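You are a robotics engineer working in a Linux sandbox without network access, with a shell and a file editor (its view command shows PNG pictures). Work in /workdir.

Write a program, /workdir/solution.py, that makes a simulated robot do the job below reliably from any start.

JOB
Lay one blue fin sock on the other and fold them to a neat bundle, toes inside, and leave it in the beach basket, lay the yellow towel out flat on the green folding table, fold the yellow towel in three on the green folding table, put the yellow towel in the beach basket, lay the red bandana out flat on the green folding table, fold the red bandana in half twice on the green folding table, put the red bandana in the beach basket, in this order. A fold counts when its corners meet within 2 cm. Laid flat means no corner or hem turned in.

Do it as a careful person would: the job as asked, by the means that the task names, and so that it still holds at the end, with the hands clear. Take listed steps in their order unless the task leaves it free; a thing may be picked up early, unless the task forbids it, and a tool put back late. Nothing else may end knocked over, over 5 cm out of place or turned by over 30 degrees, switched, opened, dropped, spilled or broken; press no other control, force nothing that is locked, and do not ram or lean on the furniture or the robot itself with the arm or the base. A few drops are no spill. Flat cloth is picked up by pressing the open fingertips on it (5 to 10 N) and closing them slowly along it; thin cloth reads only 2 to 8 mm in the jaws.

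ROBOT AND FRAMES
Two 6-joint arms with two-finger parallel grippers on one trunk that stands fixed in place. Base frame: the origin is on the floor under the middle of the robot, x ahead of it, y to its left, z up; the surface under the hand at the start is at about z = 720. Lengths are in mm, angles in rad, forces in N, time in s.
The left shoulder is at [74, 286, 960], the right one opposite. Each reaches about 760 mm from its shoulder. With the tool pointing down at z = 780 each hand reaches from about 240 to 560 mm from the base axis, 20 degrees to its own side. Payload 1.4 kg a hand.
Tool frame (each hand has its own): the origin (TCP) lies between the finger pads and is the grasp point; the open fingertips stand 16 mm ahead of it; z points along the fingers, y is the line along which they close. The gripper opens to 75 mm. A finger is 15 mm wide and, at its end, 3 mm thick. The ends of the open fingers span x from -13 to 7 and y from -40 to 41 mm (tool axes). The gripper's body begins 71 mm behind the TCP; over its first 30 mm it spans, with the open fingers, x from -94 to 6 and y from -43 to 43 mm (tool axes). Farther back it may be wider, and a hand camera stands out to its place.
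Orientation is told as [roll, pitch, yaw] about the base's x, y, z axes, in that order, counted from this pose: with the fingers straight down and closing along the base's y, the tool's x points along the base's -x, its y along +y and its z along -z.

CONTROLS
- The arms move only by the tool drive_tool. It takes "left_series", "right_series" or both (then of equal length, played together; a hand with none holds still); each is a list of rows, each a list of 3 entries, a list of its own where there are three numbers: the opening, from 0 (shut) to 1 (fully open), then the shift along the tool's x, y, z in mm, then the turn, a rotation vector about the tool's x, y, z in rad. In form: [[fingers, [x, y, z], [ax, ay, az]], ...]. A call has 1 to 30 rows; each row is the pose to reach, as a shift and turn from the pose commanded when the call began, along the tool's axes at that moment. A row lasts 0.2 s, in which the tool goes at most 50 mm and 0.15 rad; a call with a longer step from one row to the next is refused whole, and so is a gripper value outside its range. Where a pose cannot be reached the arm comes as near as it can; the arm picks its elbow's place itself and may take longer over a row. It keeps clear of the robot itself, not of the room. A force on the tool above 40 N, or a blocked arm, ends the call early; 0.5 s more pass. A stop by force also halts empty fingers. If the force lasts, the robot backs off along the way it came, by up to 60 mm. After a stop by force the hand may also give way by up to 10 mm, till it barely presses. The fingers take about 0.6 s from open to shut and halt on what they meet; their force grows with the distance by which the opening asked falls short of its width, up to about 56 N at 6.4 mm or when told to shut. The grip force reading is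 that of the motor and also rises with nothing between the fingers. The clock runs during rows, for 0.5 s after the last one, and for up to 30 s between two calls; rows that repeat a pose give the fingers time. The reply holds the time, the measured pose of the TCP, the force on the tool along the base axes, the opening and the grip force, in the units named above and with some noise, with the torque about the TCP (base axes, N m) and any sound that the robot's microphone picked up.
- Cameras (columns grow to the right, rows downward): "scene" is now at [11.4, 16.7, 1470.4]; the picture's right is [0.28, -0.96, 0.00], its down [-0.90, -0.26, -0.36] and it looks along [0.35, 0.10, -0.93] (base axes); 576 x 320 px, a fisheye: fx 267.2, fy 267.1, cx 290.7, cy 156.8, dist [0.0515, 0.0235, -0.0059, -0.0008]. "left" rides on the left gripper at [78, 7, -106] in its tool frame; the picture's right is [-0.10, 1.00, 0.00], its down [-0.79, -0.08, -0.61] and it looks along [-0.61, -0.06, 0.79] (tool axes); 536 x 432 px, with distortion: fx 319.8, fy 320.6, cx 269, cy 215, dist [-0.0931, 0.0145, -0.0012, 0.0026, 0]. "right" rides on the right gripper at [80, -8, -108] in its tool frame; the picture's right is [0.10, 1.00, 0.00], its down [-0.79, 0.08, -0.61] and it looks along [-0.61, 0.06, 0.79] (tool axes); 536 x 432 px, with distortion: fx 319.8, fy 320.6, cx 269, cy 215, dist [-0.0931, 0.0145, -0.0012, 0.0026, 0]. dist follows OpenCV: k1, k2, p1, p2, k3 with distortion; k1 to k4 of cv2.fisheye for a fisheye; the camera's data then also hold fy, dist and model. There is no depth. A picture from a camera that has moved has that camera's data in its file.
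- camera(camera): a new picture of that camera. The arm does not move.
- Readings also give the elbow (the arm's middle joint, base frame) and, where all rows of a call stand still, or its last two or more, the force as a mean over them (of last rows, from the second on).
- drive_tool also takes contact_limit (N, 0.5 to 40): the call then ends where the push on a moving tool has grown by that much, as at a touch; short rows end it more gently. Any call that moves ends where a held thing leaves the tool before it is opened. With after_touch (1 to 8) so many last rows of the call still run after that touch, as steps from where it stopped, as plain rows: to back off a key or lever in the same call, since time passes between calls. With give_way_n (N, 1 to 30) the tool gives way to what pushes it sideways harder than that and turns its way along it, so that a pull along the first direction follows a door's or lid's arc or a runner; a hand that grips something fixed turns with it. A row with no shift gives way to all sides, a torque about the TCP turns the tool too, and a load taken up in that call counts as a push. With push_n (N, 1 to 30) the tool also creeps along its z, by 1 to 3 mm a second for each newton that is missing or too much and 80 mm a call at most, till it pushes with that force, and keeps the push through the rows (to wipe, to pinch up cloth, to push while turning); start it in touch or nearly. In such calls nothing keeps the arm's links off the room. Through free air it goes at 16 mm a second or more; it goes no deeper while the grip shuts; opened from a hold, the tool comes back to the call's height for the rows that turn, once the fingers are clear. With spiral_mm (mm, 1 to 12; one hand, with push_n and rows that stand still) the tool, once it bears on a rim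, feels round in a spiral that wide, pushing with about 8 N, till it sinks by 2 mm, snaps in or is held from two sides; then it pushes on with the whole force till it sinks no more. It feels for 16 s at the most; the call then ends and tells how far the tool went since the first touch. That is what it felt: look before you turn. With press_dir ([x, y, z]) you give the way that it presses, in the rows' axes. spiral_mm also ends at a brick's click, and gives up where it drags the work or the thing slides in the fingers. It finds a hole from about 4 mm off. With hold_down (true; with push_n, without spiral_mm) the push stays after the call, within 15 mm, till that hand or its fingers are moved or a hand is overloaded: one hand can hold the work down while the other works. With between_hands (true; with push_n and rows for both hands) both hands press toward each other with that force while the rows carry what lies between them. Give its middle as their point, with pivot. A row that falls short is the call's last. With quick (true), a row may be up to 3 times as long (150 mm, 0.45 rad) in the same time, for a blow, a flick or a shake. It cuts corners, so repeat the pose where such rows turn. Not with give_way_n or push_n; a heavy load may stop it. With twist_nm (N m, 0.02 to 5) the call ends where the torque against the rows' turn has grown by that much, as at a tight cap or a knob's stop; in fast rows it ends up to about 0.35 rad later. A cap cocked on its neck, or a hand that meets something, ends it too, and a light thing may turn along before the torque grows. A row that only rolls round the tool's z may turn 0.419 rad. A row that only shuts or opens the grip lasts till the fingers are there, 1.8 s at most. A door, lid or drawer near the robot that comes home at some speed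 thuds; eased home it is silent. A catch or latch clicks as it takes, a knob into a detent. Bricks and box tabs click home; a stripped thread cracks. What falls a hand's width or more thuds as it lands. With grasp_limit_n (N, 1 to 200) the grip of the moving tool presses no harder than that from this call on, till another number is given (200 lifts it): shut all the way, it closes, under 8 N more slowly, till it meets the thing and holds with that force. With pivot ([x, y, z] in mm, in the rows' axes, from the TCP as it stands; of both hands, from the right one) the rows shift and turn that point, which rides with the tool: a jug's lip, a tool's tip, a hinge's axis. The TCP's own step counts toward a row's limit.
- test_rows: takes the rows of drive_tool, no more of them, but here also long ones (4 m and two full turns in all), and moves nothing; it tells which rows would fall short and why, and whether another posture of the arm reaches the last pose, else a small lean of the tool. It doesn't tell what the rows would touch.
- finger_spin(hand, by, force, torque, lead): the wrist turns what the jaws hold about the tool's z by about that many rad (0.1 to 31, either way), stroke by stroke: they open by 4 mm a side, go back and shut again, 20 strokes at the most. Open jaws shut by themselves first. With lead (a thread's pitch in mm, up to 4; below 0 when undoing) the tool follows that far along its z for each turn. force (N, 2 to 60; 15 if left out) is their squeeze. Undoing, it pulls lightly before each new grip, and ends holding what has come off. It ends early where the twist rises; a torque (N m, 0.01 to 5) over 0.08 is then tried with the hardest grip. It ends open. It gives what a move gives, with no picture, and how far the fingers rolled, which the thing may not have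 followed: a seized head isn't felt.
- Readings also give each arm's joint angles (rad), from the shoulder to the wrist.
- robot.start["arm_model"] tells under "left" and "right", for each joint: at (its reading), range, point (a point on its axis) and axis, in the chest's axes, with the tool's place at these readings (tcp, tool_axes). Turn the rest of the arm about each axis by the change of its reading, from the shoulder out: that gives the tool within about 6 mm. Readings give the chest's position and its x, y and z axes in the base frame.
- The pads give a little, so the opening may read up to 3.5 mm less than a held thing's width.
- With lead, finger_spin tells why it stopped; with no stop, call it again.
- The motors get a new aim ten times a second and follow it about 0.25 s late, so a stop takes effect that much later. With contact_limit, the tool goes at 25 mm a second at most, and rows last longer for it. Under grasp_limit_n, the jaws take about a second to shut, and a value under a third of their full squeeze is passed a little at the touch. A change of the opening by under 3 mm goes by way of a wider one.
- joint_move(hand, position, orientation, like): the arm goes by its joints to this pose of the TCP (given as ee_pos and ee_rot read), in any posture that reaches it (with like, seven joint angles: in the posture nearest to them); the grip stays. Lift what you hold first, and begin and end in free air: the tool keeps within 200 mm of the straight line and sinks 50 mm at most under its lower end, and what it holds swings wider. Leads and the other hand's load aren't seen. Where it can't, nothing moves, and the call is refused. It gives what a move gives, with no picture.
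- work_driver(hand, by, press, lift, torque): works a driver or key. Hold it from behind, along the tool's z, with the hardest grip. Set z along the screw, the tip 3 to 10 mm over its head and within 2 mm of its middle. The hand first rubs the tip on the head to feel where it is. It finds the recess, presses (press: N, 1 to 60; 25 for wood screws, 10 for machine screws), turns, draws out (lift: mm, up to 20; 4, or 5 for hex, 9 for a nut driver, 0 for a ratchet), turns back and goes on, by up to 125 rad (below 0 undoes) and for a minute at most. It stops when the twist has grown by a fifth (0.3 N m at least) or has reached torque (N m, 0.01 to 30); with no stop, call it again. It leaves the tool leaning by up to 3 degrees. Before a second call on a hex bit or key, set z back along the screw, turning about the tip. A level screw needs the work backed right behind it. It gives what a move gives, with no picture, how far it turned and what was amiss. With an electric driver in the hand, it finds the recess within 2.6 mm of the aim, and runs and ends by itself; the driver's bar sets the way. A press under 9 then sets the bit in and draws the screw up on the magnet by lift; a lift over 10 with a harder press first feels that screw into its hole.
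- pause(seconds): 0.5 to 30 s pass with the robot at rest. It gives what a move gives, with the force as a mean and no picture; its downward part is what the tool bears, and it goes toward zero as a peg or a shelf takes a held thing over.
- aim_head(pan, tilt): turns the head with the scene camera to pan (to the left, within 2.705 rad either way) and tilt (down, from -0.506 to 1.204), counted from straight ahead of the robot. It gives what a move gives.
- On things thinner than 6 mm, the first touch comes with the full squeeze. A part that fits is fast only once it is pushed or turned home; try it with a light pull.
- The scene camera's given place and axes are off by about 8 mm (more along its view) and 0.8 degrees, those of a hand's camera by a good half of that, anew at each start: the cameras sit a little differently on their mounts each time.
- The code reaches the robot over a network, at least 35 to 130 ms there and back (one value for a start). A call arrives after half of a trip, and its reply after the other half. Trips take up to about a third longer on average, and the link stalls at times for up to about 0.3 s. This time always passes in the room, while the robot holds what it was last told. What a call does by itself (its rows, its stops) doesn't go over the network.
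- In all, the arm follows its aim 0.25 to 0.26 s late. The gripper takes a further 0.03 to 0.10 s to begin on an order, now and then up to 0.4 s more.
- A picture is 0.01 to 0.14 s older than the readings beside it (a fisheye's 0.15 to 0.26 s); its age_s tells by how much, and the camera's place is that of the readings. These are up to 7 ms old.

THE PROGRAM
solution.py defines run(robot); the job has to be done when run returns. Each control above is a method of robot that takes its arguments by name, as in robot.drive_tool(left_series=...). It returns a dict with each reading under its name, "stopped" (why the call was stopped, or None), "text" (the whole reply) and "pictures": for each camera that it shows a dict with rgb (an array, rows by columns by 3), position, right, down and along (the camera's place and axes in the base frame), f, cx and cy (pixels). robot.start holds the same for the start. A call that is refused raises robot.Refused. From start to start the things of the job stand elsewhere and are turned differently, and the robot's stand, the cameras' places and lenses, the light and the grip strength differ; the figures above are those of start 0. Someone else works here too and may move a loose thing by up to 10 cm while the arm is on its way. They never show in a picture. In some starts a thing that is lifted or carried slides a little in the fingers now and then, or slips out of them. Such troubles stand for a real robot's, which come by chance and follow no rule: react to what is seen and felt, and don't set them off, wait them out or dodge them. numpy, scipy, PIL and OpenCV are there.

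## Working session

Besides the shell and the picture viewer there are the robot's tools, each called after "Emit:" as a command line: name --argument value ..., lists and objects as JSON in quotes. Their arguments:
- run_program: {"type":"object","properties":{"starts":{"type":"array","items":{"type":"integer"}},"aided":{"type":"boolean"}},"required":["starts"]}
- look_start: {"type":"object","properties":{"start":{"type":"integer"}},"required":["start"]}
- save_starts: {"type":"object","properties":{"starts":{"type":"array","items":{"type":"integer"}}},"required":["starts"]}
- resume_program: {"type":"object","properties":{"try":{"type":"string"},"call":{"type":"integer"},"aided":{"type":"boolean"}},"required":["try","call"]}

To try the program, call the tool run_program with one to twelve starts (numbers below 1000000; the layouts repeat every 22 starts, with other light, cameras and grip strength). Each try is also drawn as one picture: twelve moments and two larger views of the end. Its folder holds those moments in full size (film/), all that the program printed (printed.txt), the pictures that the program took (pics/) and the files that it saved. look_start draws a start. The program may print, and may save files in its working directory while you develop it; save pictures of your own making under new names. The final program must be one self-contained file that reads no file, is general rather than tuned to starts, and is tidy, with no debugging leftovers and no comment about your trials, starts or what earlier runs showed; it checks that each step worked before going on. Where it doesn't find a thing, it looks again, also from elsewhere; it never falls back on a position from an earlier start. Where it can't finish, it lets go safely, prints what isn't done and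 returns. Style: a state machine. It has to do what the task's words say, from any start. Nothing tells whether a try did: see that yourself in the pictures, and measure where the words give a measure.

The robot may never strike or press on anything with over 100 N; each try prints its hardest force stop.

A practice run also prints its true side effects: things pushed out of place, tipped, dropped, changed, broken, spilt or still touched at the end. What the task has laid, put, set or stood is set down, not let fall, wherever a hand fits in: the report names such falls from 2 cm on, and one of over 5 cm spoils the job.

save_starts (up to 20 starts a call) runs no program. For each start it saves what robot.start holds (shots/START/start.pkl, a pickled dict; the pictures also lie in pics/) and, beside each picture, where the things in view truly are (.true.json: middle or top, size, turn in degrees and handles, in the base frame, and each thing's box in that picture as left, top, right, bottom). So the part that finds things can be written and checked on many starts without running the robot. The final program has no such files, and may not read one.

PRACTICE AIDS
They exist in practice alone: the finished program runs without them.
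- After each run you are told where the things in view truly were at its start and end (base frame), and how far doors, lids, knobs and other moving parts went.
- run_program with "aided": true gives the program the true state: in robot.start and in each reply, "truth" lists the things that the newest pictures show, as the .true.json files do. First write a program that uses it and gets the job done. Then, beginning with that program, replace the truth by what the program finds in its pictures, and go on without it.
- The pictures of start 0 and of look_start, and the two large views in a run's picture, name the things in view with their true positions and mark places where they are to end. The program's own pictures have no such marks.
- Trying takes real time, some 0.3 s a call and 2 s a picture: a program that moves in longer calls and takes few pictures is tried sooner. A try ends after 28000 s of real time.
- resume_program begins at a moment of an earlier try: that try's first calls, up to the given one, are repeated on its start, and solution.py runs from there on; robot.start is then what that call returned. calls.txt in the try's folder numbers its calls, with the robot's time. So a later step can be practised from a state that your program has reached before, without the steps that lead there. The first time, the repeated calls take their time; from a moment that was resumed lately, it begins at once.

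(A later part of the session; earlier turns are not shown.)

```bash
cd /workdir; for s in 39 3 5 23; do echo "== $s"; W=200 dev/ev 087 $s "STATE|QUAD|SETBACK| IN |DRAWN|READY"; done; for s in 0 14 20 4 7 12; do echo "== $s"; W=200 dev/ev 087 $s " IN |DRAWN|READY"; done
```

```text
== 39
[34] STATE lay one sock on the other DONE
[40] SETBACK a move fell short: stopped in row 5 right hand: the force on the tool passed its limit at 40 N the readings are from after the stop; the commanded pose is now the measured one
[40] STATE fold the toes in setback
[58] STATE fold the toes in DONE
[73] STATE fold the cuffs over DONE
[89] STATE put the socks in the basket DONE
[93] IN 11108 [129 112] T [[147 79 28] [114 26 35] [70 69 29] [76 123 14] [152 91 20] [113 32 38] [59 51 11] [92 89 6]] top 53
[93] STATE check the socks in the basket DONE
[110] STATE make room for the towel DONE
[152] STATE lay the towel out flat DONE
[153] QUAD 0 [499 5] 3.11 [499 292 496 296] [1 3 -3 2] 1.37 T [[1 289 3] [-4 7 15] [-497 -6 3] [-494 293 3]] top 15
[182] QUAD 0 [292 9] 3.13 [181 299 175 300] [1 7 7 1] 0.14 T [[4 287 3] [-9 8 15] [-177 1 13] [-172 298 12]] top 23
[182] STATE fold the towel in three DONE
[195] READY [291.8 8.42] 3.13 [180 299 175 301] T [[4 287 3] [-8 8 15] [-176 1 13] [-172 298 12]] top 23
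[222] READY [291.31 0.86] 3.12 [182 296 167 294] T [[-12 292 3] [-11 5 15] [-179 2 12] [-177 292 13]] top 25
[238] DRAWN T [[-145 -136 34] [-155 132 33] [17 133 18] [-3 -133 58]] top 68
[245] IN 1 0.93 [161 269 176 268] T [[-146 -136 33] [-155 132 33] [17 133 18] [10 -140 60]] top 65
[245] STATE put the towel in the basket DONE
== 3
[45] STATE make room for the towel DONE
[106] SETBACK a move fell short: out of reach
[106] STATE lay the towel out flat setback
[176] STATE lay the towel out flat DONE
[177] QUAD 0 [442 -20] 1.58 [492 295 489 292] [1 0 -2 -3] 6.93 T [[-484 299 6] [-490 8 5] [7 0 6] [1 296 9]] top 9
[185] QUAD 0 [474 7] 2.38 [494 290 493 290] [-0 20 7 1] 11.27 T [[-481 286 5] [-491 -6 5] [-9 -2 9] [7 289 9]] top 17
[203] QUAD 0 [471 -10] 2.66 [491 294 489 283] [1 1 19 1] 8.77 T [[-464 282 5] [-484 -6 5] [-1 -7 11] [12 289 9]] top 13
[213] QUAD 0 [475 -6] 3.01 [478 293 452 294] [3 0 1 2] 17.11 T [[-441 295 4] [-487 1 5] [-1 -5 10] [-5 291 9]] top 22
[213] STATE fold the towel in three UNDONE
[303] STATE lay the towel out flat DONE
[304] QUAD 0 [484 12] -3.06 [492 285 489 289] [-1 2 1 3] 0.99 T [[-10 -9 11] [3 280 9] [-482 283 3] [-500 -7 3]] top 11
[324] QUAD 0 [307 -10] -3.13 [182 305 180 303] [6 -0 2 5] 0 T [[-3 -5 4] [-6 286 9] [-182 296 3] [-179 -1 4]] top 23
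[324] STATE fold the towel in three DONE
[325] READY [307.58 -10.35] -3.12 [182 305 180 303] T [[-3 -5 4] [-6 286 9] [-182 296 3] [-179 -1 4]] top 23
[341] DRAWN T [[-140 150 26] [-128 -124 23] [8 -122 64] [34 146 14]] top 65
[348] IN 0.64 1.38 [258 275 252 272] T [[-198 140 26] [-184 -132 23] [-26 -142 49] [-22 136 14]] top 56
[363] STATE put the towel in the basket UNDONE
== 5
[42] STATE make room for the towel DONE
[171] STATE lay the towel out flat DONE
[172] QUAD 0 [446 0] -1.60 [484 290 492 289] [-1 -1 1 -0] 1.76 T [[-499 292 3] [-486 4 3] [1 1 3] [-5 289 10]] top 10
[181] QUAD 0 [473 6] -3.03 [501 283 490 277] [47 -3 3 -0] 49.05 T [[-504 275 3] [-428 -10 3] [-5 -8 3] [-13 280 10]] top 38
[181] STATE fold the towel in three UNDONE
[213] STATE lay the towel out flat DONE
[214] QUAD 0 [469 12] -3.04 [490 288 488 293] [2 0 0 2] 3.73 T [[-498 294 3] [-490 -3 3] [1 3 3] [-4 282 7]] top 12
[243] QUAD 0 [293 8] -3.08 [174 308 157 305] [4 3 0 1] 3.45 T [[-165 303 14] [-166 8 27] [5 1 3] [-14 297 3]] top 27
[243] STATE fold the towel in three DONE
[256] READY [292.47 8.1 ] -3.08 [174 308 157 304] T [[-165 303 14] [-166 8 27] [5 1 3] [-14 297 3]] top 27
[272] DRAWN T [[3 -129 56] [-13 125 55] [-169 138 7] [-120 -132 31]] top 65
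[279] IN 1 0.89 [153 267 168 272] T [[12 -143 46] [-13 123 54] [-170 135 7] [-122 -135 31]] top 67
[279] STATE put the towel in the basket DONE
[281] IN 1 0.89 [153 267 168 272] T [[12 -143 46] [-13 123 54] [-170 135 7] [-122 -135 31]] top 67
[297] STATE make room for the towel DONE
== 23
[34] STATE make room for the towel DONE
[52] SETBACK a move fell short: stopped in row 3 left hand: the held thing left the tool; the commanded pose is now the measured one
[52] STATE lay the towel out flat setback
[219] STATE lay the towel out flat DONE
[220] QUAD 0 [513 84] -3.10 [498 292 495 294] [0 0 -3 1] 2.71 T [[3 295 5] [4 1 9] [-488 -2 3] [-493 296 3]] top 9
[240] QUAD 0 [334 79] -3.08 [183 301 182 300] [5 1 3 7] 0 T [[4 296 6] [3 2 7] [-172 1 3] [-177 297 3]] top 26
[240] STATE fold the towel in three UNDONE
[276] STATE lay the towel out flat DONE
[277] QUAD 0 [480 79] -3.08 [490 285 494 294] [1 2 4 1] 3.22 T [[-491 295 3] [-482 -3 3] [1 3 21] [4 278 12]] top 21
[306] QUAD 0 [291 70] -3.14 [172 297 172 298] [5 -1 9 4] 0 T [[-169 296 4] [-161 2 7] [6 0 16] [7 285 12]] top 25
[306] STATE fold the towel in three DONE
[319] READY [290.81 69.67] 3.14 [171 297 172 296] T [[-169 296 4] [-161 2 7] [6 0 16] [7 285 12]] top 25
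[346] READY [290.92 40.2 ] -3.14 [174 299 169 296] T [[-158 301 12] [-168 8 7] [1 -1 15] [1 288 12]] top 41
[362] DRAWN T [[6 -116 46] [-19 128 23] [-172 173 15] [-143 1 3]] top 73
[369] IN 0.48 0.92 [216 265 220 274] T [[-46 6 7] [-43 267 23] [-191 329 15] [-180 155 3]] top 73
[373] STATE put the towel in the basket UNDONE
== 0
[268] READY [327.37 11.07] -3.07 [210 202 209 204] T [[10 193 8] [-12 187 1] [-2 205 2] [10 198 1]] top 19
[281] DRAWN T [[-27 -127 9] [-18 -124 5] [-16 -124 6] [-27 -129 5]] top 47
[288] IN 1 1.02 [214 201 219 200] T [[-27 -127 9] [-18 -124 5] [-16 -124 6] [-27 -129 5]] top 45
[290] IN 1 1.02 [214 201 219 200] T [[-27 -127 9] [-18 -124 5] [-16 -124 6] [-27 -129 5]] top 45
== 14
[259] READY [328.03 8.97] 3.07 [206 203 206 204] T [[-6 9 9] [-9 7 7] [-6 1 7] [-10 39 25]] top 30
[272] DRAWN T [[8 100 15] [7 98 13] [15 105 9] [-16 79 30]] top 62
[279] IN 1 0.97 [205 212 193 208] T [[8 100 15] [7 98 13] [15 105 9] [-16 79 30]] top 61
[281] IN 1 0.97 [205 212 193 208] T [[8 100 15] [7 98 13] [15 105 9] [-16 79 30]] top 61
== 20
[424] READY [313.89 -2.42] 3.13 [215 209 208 206] T [[-23 -2 2] [-149 189 7] [21 17 3] [-29 4 13]] top 20
[437] DRAWN T [[-23 121 6] [-50 -84 25] [-72 128 7] [-22 109 19]] top 49
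== 4
[257] READY [336.9 9.24] -3.11 [214 205 209 208] T [[-10 23 16] [-10 0 1] [-7 4 11] [-6 12 17]] top 30
[272] DRAWN T [[-24 119 16] [-19 126 5] [-23 125 10] [-30 121 17]] top 52
[279] IN 1 1.02 [203 214 201 216] T [[-24 118 17] [-19 126 5] [-23 125 10] [-30 120 18]] top 49
[281] IN 1 1.02 [203 214 201 215] T [[-24 118 17] [-19 126 5] [-23 125 10] [-30 120 18]] top 49
== 7
[279] READY [322.67 9.54] -3.13 [205 206 208 205] T [[-3 4 1] [-3 6 3] [-6 -4 8] [-15 11 20]] top 23
[292] DRAWN T [[-7 125 5] [-10 122 9] [-3 125 14] [-6 111 23]] top 51
[299] IN 1 0.99 [203 210 200 210] T [[-7 125 5] [-10 122 9] [-3 125 14] [-5 111 23]] top 47
[301] IN 1 1 [204 210 201 210] T [[-7 125 5] [-10 122 9] [-3 125 14] [-5 111 23]] top 47
== 12
```

```bash
cd /workdir; cat dev/ev; cat dev/pp.py; F=1 W=300 dev/ev 087 3 "." | awk -F'[][]' '$2>=324 && $2<=365'; echo; F=1 W=300 dev/ev 087 23 "." | awk -F'[][]' '$2>=306 && $2<=380'
```

```text
#!/bin/sh
# ev RUN start regex
grep -E "$3" /workdir/runs/$1_start$2/${F:-log}.txt | W=${W:-170} /workdir/dev/lg | sed -E 's/ [0-9]+s\]/]/; s/bandana //; s/\.00//g'
"""pp.py w cols run s:call,... raw pictures nearest to the calls (f = last film)"""
import sys; sys.path.insert(0,'/workdir/dev')
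from off import *
out=[]
for a in sys.argv[4:]:
    s,ks=a.split(':'); run=f'/workdir/runs/{sys.argv[3]}_start{s}'
    M=sorted(glob.glob(run+'/meta/*.pkl')); P=sorted([p for p in glob.glob(run+'/pics/*.png') if not os.path.basename(p).startswith('000')],key=lambda p:int(os.path.basename(p).split('_')[0])); P=P[max(0,len(P)-len(M)):]
    for k in ks.split(','):
        if k=='f': im=cv2.imread(sorted(glob.glob(run+'/film/*.png'))[-1]); t=s+' end'
        else:
            i=int(np.argmin([abs(int(m[-8:-4])-int(k)) for m in M])); m=pickle.load(open(M[i],'rb'))
            im=np.ascontiguousarray(m['picture']['rgb'][...,::-1]) if 'rgb' in m['picture'] else cv2.imread(P[i]); t=s+' '+M[i][-8:-4]
        cv2.putText(im,t,(3,20),0,0.7,(255,255,255),2); out.append(im)
sheet(out,int(sys.argv[2]),int(sys.argv[1]))
grep: /workdir/runs/087_start3/1.txt: No such file or directory
grep: /workdir/runs/087_start23/1.txt: No such file or directory
```

```bash
cd /workdir; F=full W=300 dev/ev 087 3 "." | awk -F'[][]' '$2>=324 && $2<=365'; echo; F=full W=300 dev/ev 087 23 "." | awk -F'[][]' '$2>=306 && $2<=380'; python3 dev/pp.py 400 4 087 3:324,336,341,347,348,362 23:306,346,357,362,368,369
```

```text
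[324] QUAD 0 [307 -10] -3.13 [182 305 180 303] [6 -0 2 5] 0 T [[-3 -5 4] [-6 286 9] [-182 296 3] [-179 -1 4]] top 23
[324] STATE fold the towel in three DONE
[325] READY [307.58 -10.35] -3.12 [182 305 180 303] T [[-3 -5 4] [-6 286 9] [-182 296 3] [-179 -1 4]] top 23
[326] r [312.57 -147.24 780 0.03 0 0 70 ] off [1 1 2] F [0.3 0.2 -0.4] w 69.50
[328] closer right [312.97 -162.23] [-0.35 10.71]
[329] r [312.22 -136.53 735 0.03 0 0.2 60 ] off [2 -2 2] F [-0.3 0 0.5] w 60.20
[330] r [303.38 -141.6 713.36 0.03 -0.02 0.17 60 ] off [10 5 11] F [0.1 -1.2 10.4] w 60.20
[330] pinch {right: [313 -137 724] [0.1 -1.2 10.4] -7}
[331] r [302.58 -111.61 713.36 0.03 -0.02 0.17 0 ] off [7 0 12] F [0.5 -2.9 11 ] w 12.80
[331] width {right: 12.8}
[332] r [311.43 -106.54 734 0.03 0 0.2 0 ] off [-1 -4 -3] F [0.7 -0.8 0.1] w 12.70
[332] PINCH towel 0 0.04 [[312 -137] 0.0 0.0 12.8 12.7 #2:88]
[333] r [311.16 -96.55 780 0.03 0 0.2 0 ] off [-1 -3 -7] F [0.6 -0.4 -0.3] w 8.90
[335] LAYERS 12.70 8.90 [1.0 0.8118811881188119 0.6138613861386139 0.5346534653465347 0.36633663366336633] [[-70 -51 -27] [77 -38 17]]
[336] r [354.5 -549.5 817 -0 0 -0.4 0 ] off [-4 5 -8] F [0 -0.1 -0.8] w 7
[340] basket 2.43 3.41 [12 -6] -0.03
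[340] stow -0.03 [311.16 -96.55 780 0.03] [[354.5 -894.5 782  0 ] [354.5 -882.5 766  0 ] [354.5 -868.5 742  -0 ]] [0.29 -0.57]
[341] r [354.5 -868.5 742 -0 0.29 -0.57 0 ] off [1 -8 9] F [0.6 -2.6 0.7] w 7.10
[341] DRAWN T [[-140 150 26] [-128 -124 23] [8 -122 64] [34 146 14]] top 65
[342] r [354.5 -883.05 749.83 -0 0.29 -0.57 29.1 ] off [2 -1 5] F [-1.7 3 0.8] w 29.30
[343] r [354.5 -883.05 749.83 -0 0.29 -0.57 29.1 ] off [2 -1 6] F [-0.9 0.7 0.7] w 29.30
[344] r [354.5 -883.05 794.83 -0 0.29 -0.57 75 ] off [0 1 -8] F [-0.3 -0.9 -1.2] w 75
[345] r [216.35 -545.01 1060 -1 0.35 0 75 ] off [-0 -3 5] F [-0.7 -0.2 1.1] w 75
[348] basket 3.49 6.11 [57 9] 0
[348] IN 0.64 1.38 [258 275 252 272] T [[-198 140 26] [-184 -132 23] [-26 -142 49] [-22 136 14]] top 56
[348] shift right [435.5 -777.5] [520 -21] [380 -21]
[349] r [435.5 -777.5 792 -1.31 0.6 0 70 ] off [-3 3 -0] F [-1.1 2 0 ] w 69.80
[351] closer right [435.5 -777.5] [0 0]
[352] r [435.5 -777.5 747 -1.31 0.6 0 50 ] off [-3 -1 2] F [-2.6 2.9 1.3] w 50
[353] r [418.53 -751.27 686.25 -1.29 0.49 -0.05 50 ] off [13 -28 46] F [-3.4 4.4 9.6] w 50.30
[353] pinch {right: [432 -780 732] [-3.4 4.4 9.6] -34}
[354] r [418.53 -751.27 686.25 -1.29 0.49 -0.05 0 ] off [12 -33 47] F [-1.8 1.1 10.1] w 3.40
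[354] width {right: 3.4}
[355] r [435.5 -777.5 746 -1.31 0.6 0 0 ] off [-4 -3 -3] F [-2.4 2.3 0.1] w 3.50
[355] PINCH towel 0 0.04 [[436 -778] -0.26 0.6 3.4 3.5 #2:120]
[356] r [495.17 -243.33 1166.41 -0.32 0.88 0.37 0 ] off [-4 -0 -9] F [-1.5 -0.5 -2.7] w 3.40
[357] r [380 -21 755 0.31 0 0 0 ] off [2 4 4] F [-0.5 -0.5 0.4] w 3.40
[358] r [380 -21 755 0.31 0 0 48.4 ] off [2 2 1] F [0.7 0.4 0.9] w 48.50
[359] r [380 -21 800 0.31 0 0 48.4 ] off [-1 -2 -8] F [-2.6 -2.3 -1 ] w 48.50
[360] r [290.18 -441.13 935 -0.55 0 0 50 ] off [2 -4 3] F [1.1 -0.6 0.6] w 49.20
[363] STATE put the towel in the basket UNDONE
[364] single 0.50 right [285.33 -44.17 1.5 0 ]
[365] r [285.33 -44.17 780 1.5 0 0 70 ] off [4 3 4] F [-1.3 -1.3 0.4] w 70.20

[306] QUAD 0 [291 70] -3.14 [172 297 172 298] [5 -1 9 4] 0 T [[-169 296 4] [-161 2 7] [6 0 16] [7 285 12]] top 25
[306] STATE fold the towel in three DONE
[307] l [290.18 441.13 935 0.55 0 0 50 ] off [-1 -0 -2] F [-1.8 -1.3 -0.7] w 49.70
[307] r [290.18 -441.13 935 -0.55 0 0 50 ] off [1 1 0] F [-0.1 0.4 -0.1] w 50.20
[311] l [157.84 551.65 935 1.2 0 0 50 ] off [-1 -2 -1] F [0 -0.2 0.5] w 49.70
[311] r [296.95 -429.44 935 -0.5 0 0 50 ] off [0 -1 0] F [-1.6 0.6 0.4] w 50.20
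[319] READY [290.81 69.67] 3.14 [171 297 172 296] T [[-169 296 4] [-161 2 7] [6 0 16] [7 285 12]] top 25
[320] r [290 -64.17 780 0 -0.1 0 70 ] off [1 1 1] F [0.4 -0.1 -0.7] w 70
[322] closer right [290 -79.17] [-0.29 0.72]
[323] r [289.71 -63.45 735 0 -0.1 0.2 60 ] off [0 0 2] F [0.4 0.2 0.6] w 60
[324] r [285 -72.04 711 0 -0.11 0.16 60 ] off [5 8 14] F [0.8 1 8.7] w 59.80
[324] pinch {right: [290 -64 725] [0.8 1  8.7] -9}
[325] r [285 -42.04 711 0 -0.11 0.16 0 ] off [2 0 15] F [0.2 -2.9 9.3] w 13.30
[325] width {right: 13.3}
[326] r [289.71 -33.45 734 0 -0.1 0.2 0 ] off [-2 -5 -2] F [-0.5 -0.5 0.7] w 13.20
[326] PINCH towel 0 0.04 [[290 -63] 0.0 -0.1 13.3 13.2 #3:85]
[327] r [289.71 -23.45 780 0 -0.1 0.2 0 ] off [-0 -2 -4] F [0.4 -0.1 -0.7] w 13
[329] LAYERS 13.20 13 [0.7722772277227723 0.6732673267326733 0.44554455445544555 0.19801980198019803 0.0] [[79 -25 30] [-87 -38 -18]]
[330] r [289.71 -33.45 734 0 -0.1 0.2 0 ] off [2 3 7] F [-0.5 -0.3 2.7] w 13.10
[331] r [289.71 -51 737.49 0 -0.1 0.2 35.1 ] off [-1 0 -1] F [0.9 -0.1 -0.8] w 35.10
[332] r [289.71 -81 737.49 0 -0.1 0.2 35.1 ] off [-0 1 -2] F [1.4 1.9 -0.1] w 35.20
[333] r [289.71 -51 782.49 0 -0.1 0.2 75 ] off [-1 -1 -2] F [-0.3 -0.6 0.5] w 75
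[334] l [290.18 441.13 935 0.55 0 0 50 ] off [-0 1 -0] F [1.2 -1.1 0.1] w 49.70
[334] r [290.18 -441.13 935 -0.55 0 0 50 ] off [2 -2 -2] F [0.3 0.7 -0.1] w 50.10
[338] l [157.84 551.65 935 1.2 0 0 50 ] off [-1 1 -0] F [0.4 1.1 -0.1] w 49.70
[338] r [296.95 -429.44 935 -0.5 0 0 50 ] off [1 -1 -1] F [1.1 -0.9 0.1] w 50.10
[346] READY [290.92 40.2 ] -3.14 [174 299 169 296] T [[-158 301 12] [-168 8 7] [1 -1 15] [1 288 12]] top 41
[347] r [288.6 -97.32 780 -0.01 -0.1 0 70 ] off [4 1 3] F [-0.4 -0.5 0 ] w 69.30
[349] closer right [288.49 -110.32] [0.64 2.92]
[350] r [289.25 -94.4 735 -0.01 -0.1 0.24 64 ] off [2 1 2] F [0 0.2 -0.4] w 64
[351] r [282.74 -102.75 712.36 -0.01 -0.11 0.21 64 ] off [7 8 14] F [0.4 0.8 9.6] w 64.10
[351] pinch {right: [290 -95 726] [0.4 0.8 9.6] -8}
[352] r [283.02 -70.75 712.36 -0.01 -0.11 0.21 0 ] off [5 2 14] F [-0.1 -3.5 8.1] w 7
[352] width {right: 7.0}
[353] r [289.52 -62.4 734 -0.01 -0.1 0.24 0 ] off [-1 -3 -2] F [0.1 -0.4 1.1] w 6.40
[353] PINCH towel 0 0.04 [[289 -94] 0.0 -0.1 7.0 6.4 #0:84]
[354] r [289.6 -52.4 780 -0.01 -0.1 0.24 0 ] off [-1 -2 -3] F [1.7 -0.5 -0.2] w 6.40
[356] LAYERS 6.40 6.40 [0.18811881188118812 0.0 0.0 0.0 0.0] [[76 -27 25] [-93 -48 -45]]
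[357] r [324.68 -137.63 817 0.01 -0 -0.4 0 ] off [2 6 -1] F [0.1 1 0.2] w 6.20
[361] basket 1.34 2.37 [6 135] -0.10
[361] stow 0.02 [289.6 -52.4 780 -0.01] [[320.1 -339.2 782  0 ] [321.3 -327.2 766  0 ] [322.6 -313.3 742  0 ]] [0 0]
[362] r [322.62 -313.28 742 0.01 -0 -0 0 ] off [2 -2 2] F [-0.7 0.9 0 ] w 6.20
[362] DRAWN T [[6 -116 46] [-19 128 23] [-172 173 15] [-143 1 3]] top 73
[363] r [322.74 -327.38 742 0.01 -0 -0 28.2 ] off [1 -0 1] F [0 0 0.8] w 28.40
[364] r [322.74 -327.38 742 0.01 -0 -0 28.2 ] off [1 -0 1] F [0.2 0.3 0.2] w 28.40
[365] r [322.74 -327.38 787 0.01 -0 -0 75 ] off [-2 -1 -3] F [0.7 0.4 -1.2] w 75.20
[366] r [267.42 -229.14 980 0.33 -0 0 75 ] off [0 -0 -1] F [-0.3 -0.8 -0.7] w 75.20
[369] basket 0.65 2.76 [39 -138] 0.10
[369] IN 0.48 0.92 [216 265 220 274] T [[-46 6 7] [-43 267 23] [-191 329 15] [-180 155 3]] top 73
[370] l [290.18 441.13 935 0.55 0 0 50 ] off [-0 0 -1] F [2.3 0.3 0.1] w 49.70
[370] r [290.18 -441.13 935 -0.55 0 0 50 ] off [-1 0 1] F [0.1 -0.8 -0.4] w 50.20
[373] STATE put the towel in the basket UNDONE
[374] single 0.80 right [257.18 -32.47 0.35 -0.3 ]
[375] r [257.18 -32.47 780 0.35 -0.3 0 70 ] off [1 0 0] F [0.1 -0.2 0.9] w 69.80
[377] closer right [252.68 -20.27] [-3.6 3.21]
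[378] r [253.58 -29.25 735 0.35 -0.3 -0.04 50 ] off [1 1 3] F [-0.3 -0.2 1.1] w 49.90
[379] r [254.32 -32.2 708.15 0.36 -0.29 -0.05 50 ] off [-0 3 17] F [-0.3 0.8 7.4] w 49.90
[379] pinch {right: [254 -29 726] [-0.3 0.8 7.4] -12}
[380] r [254.32 -32.2 708.15 0.36 -0.29 -0.05 0 ] off [-1 -5 19] F [0.8 0 7.6] w 3.60
[380] width {right: 3.6}
```

View /workdir/tmp/a.png

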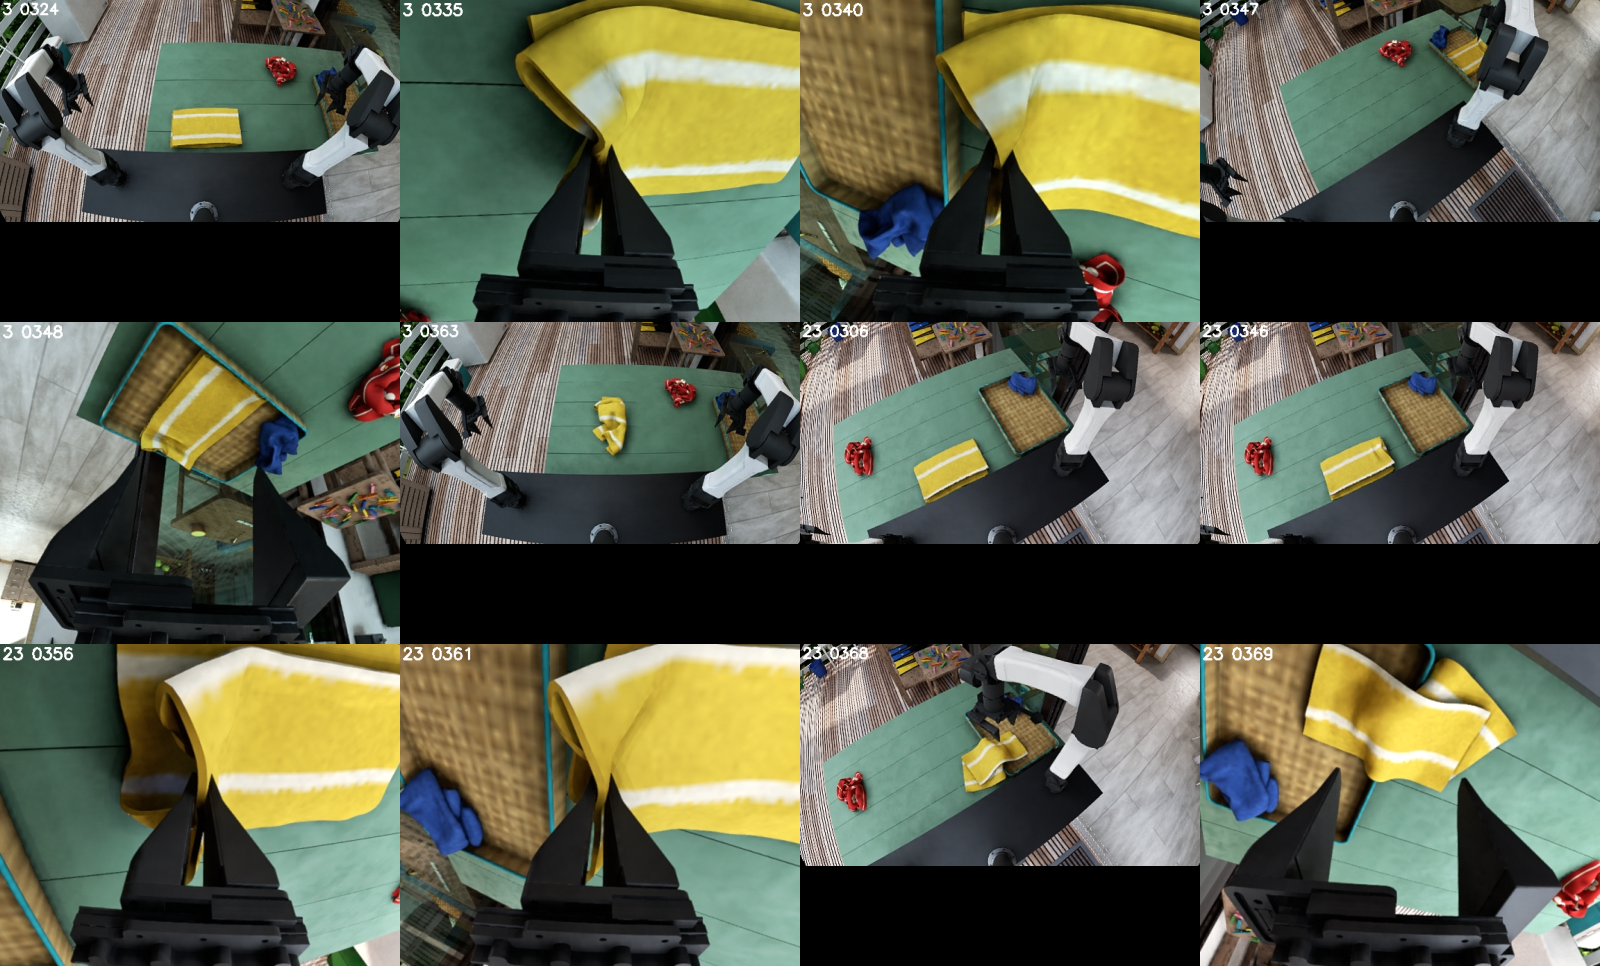

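```bash
cd /workdir; ls runs/087_start3 | head -30; cat dev/off.py; grep -h "basket [0-9]" runs/08[2-7]_start*/log.txt | grep -v table | wc -l; grep "] basket [0-9]" runs/08[0-7]_start*/log.txt | grep -v table | sed 's/runs.//; s/.log.txt//' | dev/lg | awk '{print}' | head -120
```

```text
calls.txt
dbg
film
film.png
full.txt
log.txt
meta
pics
printed.txt
solution.py
variant.txt
"""offline access to the pictures of a run"""
import sys,glob,pickle,os,numpy as np,cv2
sys.path.insert(0,'/workdir/dev')
import debug
from prog import *
def load(run,cam='scene',lo=0,hi=10**9):
    st=int(run.rstrip('/').split('start')[-1].split('_')[0])
    f=run+'/calib.pkl' if os.path.exists(run+'/calib.pkl') else f'/workdir/dev/cache/{st}.pkl'
    mounts,E,table,basket=pickle.load(open(f,'rb'))
    b=Bench(None); b.table=Rect(*table); b.basket=Rect(*basket)
    for f in sorted(glob.glob(run+'/meta/*.pkl')):
        n=int(f[-8:-4])
        if not lo<=n<=hi: continue
        m=pickle.load(open(f,'rb'))
        if m['camera'] not in cam: continue
        if 'rgb' not in m['picture']:
            k=sorted(glob.glob(run+'/meta/*.pkl')).index(f)
            pics=sorted([p for p in glob.glob(run+'/pics/*.png') if not os.path.basename(p).startswith('000')],key=lambda p:int(os.path.basename(p).split('_')[0]))
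            pics=pics[len(pics)-len(glob.glob(run+'/meta/*.pkl')):]
            m['picture']['rgb']=cv2.imread(pics[k])[...,::-1]
        v=View(m['picture']); v.balance(np.array([90.,132,112])); c=m['camera']
        if c=='scene': v=v.remounted(mounts['scene'])
        else:
            a=Arm(c,m['reply']); a.errors=E[c]; v=hand_view(v,c,a.joints,a.errors,mounts[c]); v.hidden=gripper_mask(v,*a.frame(),a.width)
        T={}
        for t in m['truth'] or []:
            if 'own_corners' in t: T.setdefault(t['name'].split()[0],[]).append(t)
        yield n,v,b,T
def chart(v,b,step=2.0,height=3.0):
    low,_,high,_=b.table.corners(margin=30); return Chart(v,low,high,step,height)
def sheet(ims,cols,w=None):
    if w: ims=[cv2.resize(i,(w,int(i.shape[0]*w/i.shape[1])),interpolation=cv2.INTER_AREA) for i in ims]
    H=max(i.shape[0] for i in ims); W=max(i.shape[1] for i in ims)
    ims=[np.pad(i,((0,H-i.shape[0]),(0,W-i.shape[1]),(0,0))) for i in ims]
    while len(ims)%cols: ims.append(ims[0]*0)
    cv2.imwrite('/workdir/tmp/a.png',np.vstack([np.hstack(ims[i:i+cols]) for i in range(0,len(ims),cols)]))
64
080_start7:[40 340s] basket 5.67 7.05 [0 6] 0.00
081_start7:[48 356s] basket 3.31 3.53 [3 3] -0.02
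081_start7:[58 370s] basket 6.11 6.49 [0 3] 0.00
082_start0:[265 410s] basket 3.47 4.08 [-3 3] 0.02
082_start0:[273 421s] basket 5.43 5.70 [-3 3] 0.00
082_start0:[1149 1908s] basket 2.88 3.44 [0 6] 0.02
082_start0:[1157 1920s] basket 5.82 6.22 [-3 3] 0.00
082_start10:[232 357s] basket 2.47 2.54 [3 3] 0.02
082_start10:[240 368s] basket 5.30 5.30 [0 0] 0.00
082_start10:[911 1462s] basket 2.99 3.25 [-3 3] 0.02
082_start10:[919 1473s] basket 4.73 4.88 [-3 0] 0.00
082_start14:[162 244s] basket 1.58 2.59 [-27 6] 0.02
082_start14:[170 255s] basket 5.31 6.31 [60 0] -0.03
082_start14:[341 535s] basket 2.87 2.86 [0 0] 0.00
082_start14:[349 546s] basket 4.40 5.62 [60 0] -0.03
082_start2:[86 123s] basket 4.42 4.48 [3 0] -0.02
082_start2:[93 132s] basket 5.37 5.50 [3 0] 0.02
082_start2:[398 625s] basket 3.52 5.07 [9 -6] -0.03
082_start2:[406 637s] basket 5.90 6.28 [3 0] 0.02
082_start2:[576 938s] basket 3.61 5.15 [9 -3] -0.03
082_start2:[584 950s] basket 6.28 6.59 [3 0] 0.02
082_start23:[89 140s] basket 1.92 2.36 [3 -3] -0.02
082_start23:[96 154s] basket 3.20 3.86 [0 -6] -0.03
082_start23:[456 765s] basket 1.61 1.96 [-15 3] 0.02
082_start23:[464 777s] basket 2.78 3.76 [66 -6] -0.03
082_start23:[1109 1878s] basket 0.47 3.58 [-30 9] 0.00
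082_start23:[1117 1890s] basket 1.74 2.94 [69 0] 0.00
082_start3:[464 796s] basket 1.97 3.26 [15 -3] -0.07
082_start3:[472 808s] basket 2.22 5.23 [-84 3] 0.12
082_start35:[139 189s] basket 3.65 3.85 [0 3] -0.03
082_start35:[146 204s] basket 3.38 4.64 [-3 -9] -0.03
082_start35:[412 666s] basket 2.32 3.45 [9 -9] -0.09
082_start35:[420 678s] basket 3.89 4.51 [-3 0] -0.03
082_start35:[676 1123s] basket 3.62 4.53 [6 -9] -0.07
082_start35:[684 1136s] basket 4.25 5.10 [-3 3] -0.03
082_start4:[188 310s] basket 3.49 3.61 [3 0] 0.00
082_start4:[196 323s] basket 4.92 5.26 [3 0] 0.00
082_start4:[433 716s] basket 3.38 3.55 [3 0] 0.00
082_start4:[441 728s] basket 5.45 5.78 [3 0] 0.00
082_start8:[239 373s] basket 3.69 3.94 [0 3] 0.02
082_start8:[247 385s] basket 5.56 5.63 [3 3] 0.00
082_start8:[651 1042s] basket 3.55 3.82 [0 3] 0.00
082_start8:[659 1053s] basket 5.51 5.72 [3 3] 0.00
087_start0:[280 412s] basket 4.04 4.66 [0 6] 0.02
087_start0:[288 424s] basket 6.41 6.84 [0 3] 0.00
087_start0:[290 424s] basket 6.38 6.81 [0 3] 0.00
087_start14:[271 445s] basket 2.42 3.24 [-3 6] 0.00
087_start14:[279 456s] basket 3.81 5.24 [0 6] -0.02
087_start14:[281 456s] basket 3.81 5.26 [0 6] -0.02
087_start20:[436 615s] basket 3.01 3.01 [0 0] 0.00
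087_start23:[361 553s] basket 1.34 2.37 [6 135] -0.10
087_start23:[369 564s] basket 0.65 2.76 [39 -138] 0.10
087_start3:[340 579s] basket 2.43 3.41 [12 -6] -0.03
087_start3:[348 591s] basket 3.49 6.11 [57 9] 0.00
087_start39:[86 122s] basket 4.37 4.75 [-27 3] 0.00
087_start39:[93 136s] basket 4.41 4.75 [-3 3] 0.00
087_start39:[237 342s] basket 3.56 4.00 [3 0] 0.00
087_start39:[245 354s] basket 4.31 5.70 [51 3] 0.00
087_start4:[269 452s] basket 4.09 4.23 [3 0] 0.00
087_start4:[279 465s] basket 6.01 6.24 [3 0] 0.02
087_start4:[281 465s] basket 6.01 6.23 [3 0] 0.02
087_start5:[271 445s] basket 2.57 3.23 [6 -6] 0.00
087_start5:[279 457s] basket 3.86 5.54 [15 3] 0.02
087_start5:[281 457s] basket 3.86 5.55 [15 3] 0.02
087_start7:[291 501s] basket 3.58 4.13 [3 3] -0.02
087_start7:[299 513s] basket 5.57 6.78 [0 6] 0.00
087_start7:[301 513s] basket 5.60 6.82 [0 6] 0.00
```

```bash
cd /workdir; cat src/b_vision.py
```

```text
# ---------------------------------------------------------------- pictures

TABLE_COLOUR = np.array([0.68, 1.0, 0.85], np.float32)


def disc(radius):
    size = 2 * max(1, int(round(radius))) + 1
    return cv2.getStructuringElement(cv2.MORPH_ELLIPSE, (size, size))


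def grown(mask, radius):
    return cv2.dilate(mask.astype(np.uint8), disc(radius)) > 0


def shrunk(mask, radius):
    return cv2.erode(mask.astype(np.uint8), disc(radius)) > 0


def pieces(mask, least):
    """The connected parts of a mask with at least so many pixels, largest first."""
    count, labels, stats, _ = cv2.connectedComponentsWithStats(mask.astype(np.uint8))
    order = sorted(range(1, count), key=lambda i: -stats[i, cv2.CC_STAT_AREA])
    return [labels == i for i in order if stats[i, cv2.CC_STAT_AREA] >= least]


def coloured(image, name):
    """Which pixels have this colour, in an image scaled so that the table shows as TABLE_COLOUR."""
    r, g, b = image[..., 0], image[..., 1], image[..., 2]
    if name == "green":
        return (g > 1.14 * r) & (g < 2.3 * r + 0.05) & (b < 1.03 * g) & (b > 0.62 * g) & (g > 0.22)
    if name == "blue":
        return (b > 1.3 * g + 0.03) & (b > 1.8 * r + 0.05)
    if name == "yellow":
        return (r > 0.92 * g) & (r < 1.55 * g) & (b < 0.66 * g - 0.03) & (g > 0.25)
    if name == "red":
        return (r > 1.55 * g + 0.04) & (r > 1.6 * b + 0.04) & (b > 0.62 * g - 0.04)
    if name == "white":
        return (r > 0.9 * g) & (r > 0.9 * b) & (r > 0.85)
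    if name == "tan":
        return (r > 1.0 * g) & (r < 1.8 * g) & (b < 0.75 * g) & (g > 0.1)
    if name == "weave":
        return (r > 0.92 * g) & (r < 1.6 * g) & (b < 0.75 * g) & ((b > 0.45 * g) | (g - b < 0.42))
    return (image.max(-1) < 0.55) & (image.max(-1) - image.min(-1) < 0.09)


class View:
    """One picture with the model of the camera that took it."""

    def __init__(self, picture):
        self.rgb = np.ascontiguousarray(picture["rgb"], dtype=np.uint8)
        self.origin = np.array(picture["position"], float)
        self.axes = np.array([picture[k] for k in ("right", "down", "along")], float).T
        self.focal = np.array([picture["f"], picture.get("fy", picture["f"])], float)
        self.centre = np.array([picture["cx"], picture["cy"]], float)
        self.fisheye = picture.get("model") == "fisheye"
        self.lens = np.array(picture.get("dist", np.zeros(5)), float)
        self.image = None
        self.hidden = np.zeros(self.rgb.shape[:2], bool)

    def balance(self, fallback):
        """Scales the colours by those of the table, and returns the table's colour."""
        rows, cols = np.mgrid[2:self.rgb.shape[0]:6, 2:self.rgb.shape[1]:6].reshape(2, -1)
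        x, y = self.on_plane(np.column_stack([cols, rows]), TABLE_Z).T
        samples = self.rgb[rows, cols].astype(np.float32)
        r, g, b = samples.T
        table = ((g > 1.17 * r) & (g < 2.1 * r) & (b < 1.12 * g) & (b > 0.65 * g) & (g > 40)
                 & (x > 150) & (x < 850) & (abs(y) < 700))
        colour = np.median(samples[table], axis=0) if table.sum() > 120 else fallback
        self.image = self.rgb.astype(np.float32) * (TABLE_COLOUR / colour).astype(np.float32)
        return colour

    def remounted(self, mount):
        """This view with the camera shifted (mm) and turned (mrad) along its own axes."""
        view = copy.copy(self)
        view.origin = self.origin + self.axes @ mount[:3]
        view.axes = self.axes @ spin(mount[3:] / 1000)
        return view

    def pixels(self, points):
        """Where points of the base frame show; far outside the picture if they do not."""
        local = (np.asarray(points, float) - self.origin) @ self.axes
        x, y, z = local[..., 0], local[..., 1], local[..., 2]
        k = self.lens
        if self.fisheye:
            r = np.maximum(np.hypot(x, y), 1e-9)
            t = np.arctan2(r, z)
            t2 = t * t
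            scale = t * (1 + t2 * (k[0] + t2 * (k[1] + t2 * (k[2] + t2 * k[3])))) / r
            u, v, seen = x * scale, y * scale, t < 1.45
        else:
            depth = np.maximum(z, 1e-3)
            x, y = x / depth, y / depth
            r2 = np.minimum(x * x + y * y, 4.0)
            scale = 1 + r2 * (k[0] + r2 * (k[1] + r2 * k[4]))
            u = x * scale + 2 * k[2] * x * y + k[3] * (r2 + 2 * x * x)
            v = y * scale + k[2] * (r2 + 2 * y * y) + 2 * k[3] * x * y
            seen = r2 < 2.2
        return np.where(seen[..., None], np.stack([u, v], -1) * self.focal + self.centre, -1e4)

    def rays(self, pixels):
        pixels = np.asarray(pixels, float).reshape(-1, 1, 2)
        matrix = np.array([[self.focal[0], 0, self.centre[0]], [0, self.focal[1], self.centre[1]], [0, 0, 1]])
        undistort = cv2.fisheye.undistortPoints if self.fisheye else cv2.undistortPoints
        flat = undistort(pixels, matrix, self.lens).reshape(-1, 2)
        return np.column_stack([flat, np.ones(len(flat))]) @ self.axes.T

    def on_plane(self, pixels, z):
        rays = self.rays(pixels)
        return self.origin[:2] + rays[:, :2] * ((z - self.origin[2]) / np.minimum(rays[:, 2:], -1e-3))


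class Chart:
    """A view redrawn as seen from straight above: columns run along x, rows along y."""

    def __init__(self, view, low, high, step, height=3.0):
        self.low, self.step = np.array(low, float), step
        xs, ys = (np.arange(low[i], high[i], step) for i in range(2))
        self.grid = np.stack(np.meshgrid(xs, ys), -1)
        level = np.full(self.grid.shape[:2] + (1,), TABLE_Z + height)
        where = view.pixels(np.concatenate([self.grid, level], -1)).astype(np.float32)
        self.image = cv2.remap(view.image, where, None, cv2.INTER_LINEAR)
        self.seen = cv2.remap((~view.hidden).astype(np.float32), where, None, cv2.INTER_LINEAR) > 0.99

    def complete_with(self, other):
        fresh = other.seen & ~self.seen
        self.image[fresh] = other.image[fresh]
        self.seen |= fresh

    def mask(self, colour):
        return coloured(self.image, colour) & self.seen

    def cells(self, xy):
        return (np.asarray(xy, float) - self.low) / self.step

    def at(self, layer, xy):
        """The values of a layer of this chart at points of the table."""
        cells = np.round(self.cells(xy)).astype(int)
        return layer[np.clip(cells[..., 1], 0, layer.shape[0] - 1), np.clip(cells[..., 0], 0, layer.shape[1] - 1)]

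    def polygon(self, corners):
        layer = np.zeros(self.seen.shape, np.uint8)
        cv2.fillPoly(layer, [np.round(self.cells(corners)).astype(np.int32)], 1)
        return layer > 0

    def depth(self, mask):
        """How many mm each cell lies inside the mask."""
        return np.minimum(cv2.distanceTransform(mask.astype(np.uint8), cv2.DIST_L2, 5), max(mask.shape)) * self.step

    def patches(self, colour, least, within=None):
        """The pieces of cloth of this colour, with their white pattern, from an area of least mm2 on."""
        allowed = self.seen if within is None else within
        mask = self.mask(colour) & allowed
        if colour != "blue":
            core = grown(shrunk(mask, 2 / self.step), 2 / self.step)
            mask = core | (self.mask("white") & allowed & grown(core, 26 / self.step))
            bridged = shrunk(grown(mask, 9 / self.step), 9 / self.step)
            mask |= bridged & ~self.mask("green") & self.seen
        mask = grown(shrunk(mask, 2 / self.step), 2 / self.step)
        found = [ndimage.binary_fill_holes(part) for part in pieces(mask, least / self.step**2)]
        return [Patch(self, part) for part in found if (part & self.mask(colour)).sum() > 0.3 * part.sum()]


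class Patch:
    """The outline of a thing on a chart: points counter-clockwise, 2 mm apart."""

    SPACING = 2.0

    def __init__(self, chart, mask):
        self.chart, self.mask = chart, mask
        self.area = mask.sum() * chart.step**2
        self.centre = chart.grid[mask].mean(0)
        contour = max(cv2.findContours(mask.astype(np.uint8), cv2.RETR_EXTERNAL, cv2.CHAIN_APPROX_NONE)[0], key=len)
        ring = contour[:, 0].astype(float)[::1 if cv2.contourArea(contour, True) > 0 else -1]
        ring = ndimage.gaussian_filter1d(chart.low + chart.step * ring, 1.0, axis=0, mode="wrap")
        ring = np.vstack([ring, ring[:1]])
        run = np.r_[0, np.cumsum(dist(ring[1:], ring[:-1]))]
        marks = np.linspace(0, run[-1], max(8, int(run[-1] / self.SPACING)), endpoint=False)
        ring = np.column_stack([np.interp(marks, run, ring[:, i]) for i in range(2)])
        self.normals = -perp(unit(np.roll(ring, -2, 0) - np.roll(ring, 2, 0)))
        self.outline = ring + 0.5 * chart.step * self.normals
        self.real = chart.at(shrunk(chart.seen, 3 / chart.step + 1), self.outline)
        inner = (self.outline > chart.low + 4) & (self.outline < chart.grid[-1, -1] - 4)
        self.real &= inner.all(1)

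    def cells(self):
        return self.chart.grid[self.mask]

    def farthest(self, way):
        return self.outline[np.argmax(self.outline @ way)]

    def corners(self, leg=34.0, widest=2.3):
        """The places where the outline comes to a point."""
        ring, count = self.outline, len(self.outline)
        k = int(leg / self.SPACING)
        before, after = unit(ring - np.roll(ring, k, 0)), unit(np.roll(ring, -k, 0) - ring)
        turn = np.arctan2((perp(before) * after).sum(1), (before * after).sum(1))
        peaks = (turn == ndimage.maximum_filter1d(turn, k, mode="wrap")) & (turn > math.pi - widest)
        peaks &= ndimage.minimum_filter1d(self.real, k, mode="wrap")
        return [Corner(*(ring[(i + way * np.arange(count // 2)) % count] for way in (1, -1)), k)
                for i in np.nonzero(peaks)[0] if count > 4 * k]


class Corner:
    """A point of an outline, with the two straight edges that leave it."""

    def __init__(self, onward, backward, k):
        self.edges, self.lengths, anchors, self.crook = [], [], [], 0.0
        for side in (onward, backward):
            leg = side[3:k + 1]
            way = np.linalg.eigh(np.cov(leg.T))[1][:, 1]
            way = way * np.sign(way @ (leg[-1] - leg[0]))
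            off = abs((side - leg.mean(0)) @ perp(way))
            strays = np.nonzero(off[k:] > 3 + 0.16 * np.arange(len(off) - k))[0]
            self.edges.append(way)
            self.lengths.append(Patch.SPACING * (k + strays[0] if len(strays) else len(side)))
            self.crook = max(self.crook, off[3:k + 1].max())
            anchors.append(leg.mean(0))
        self.angle = math.acos(np.clip(self.edges[0] @ self.edges[1], -1, 1))
        self.inward = unit(self.edges[0] + self.edges[1])
        normals = perp(self.edges)
        meet = np.linalg.lstsq(normals, (normals * anchors).sum(1), rcond=None)[0]
        self.blunt = float(dist(meet, onward[0]))
        self.point = meet if self.blunt < 7 else onward[0]

    def squareness(self):
        """How much this looks like one of the cloth's own corners lying free, from 0 to 1."""
        flaws = (self.angle - math.pi / 2) / 0.3, self.crook / 2.5, self.blunt / 9
        return math.exp(-0.5 * sum(flaw**2 for flaw in flaws))


class Rect:
    """A rectangle on the table: its middle, the heading of its first side, and its two sizes."""

    def __init__(self, centre, angle, size):
        self.centre, self.angle, self.size = np.array(centre, float), angle, np.array(size, float)
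        self.axes = np.array([direction(angle), perp(direction(angle))])

    @classmethod
    def around(cls, points):
        """The smallest rectangle round the points, its first side the one nearer to the x axis."""
        centre, size, degrees = cv2.minAreaRect(np.asarray(points, np.float32))
        quarter = round(degrees / 90)
        return cls(centre, math.radians(degrees - 90 * quarter), size[::-1] if quarter % 2 else size)

    def corners(self, margin=0.0):
        signs = np.array([[-1, -1], [1, -1], [1, 1], [-1, 1]])
        return self.centre + (signs * (self.size / 2 + margin)) @ self.axes

    def inside(self, xy):
        """How far points lie inside; negative outside."""
        return (self.size / 2 - abs((np.asarray(xy, float) - self.centre) @ self.axes.T)).min(-1)
```

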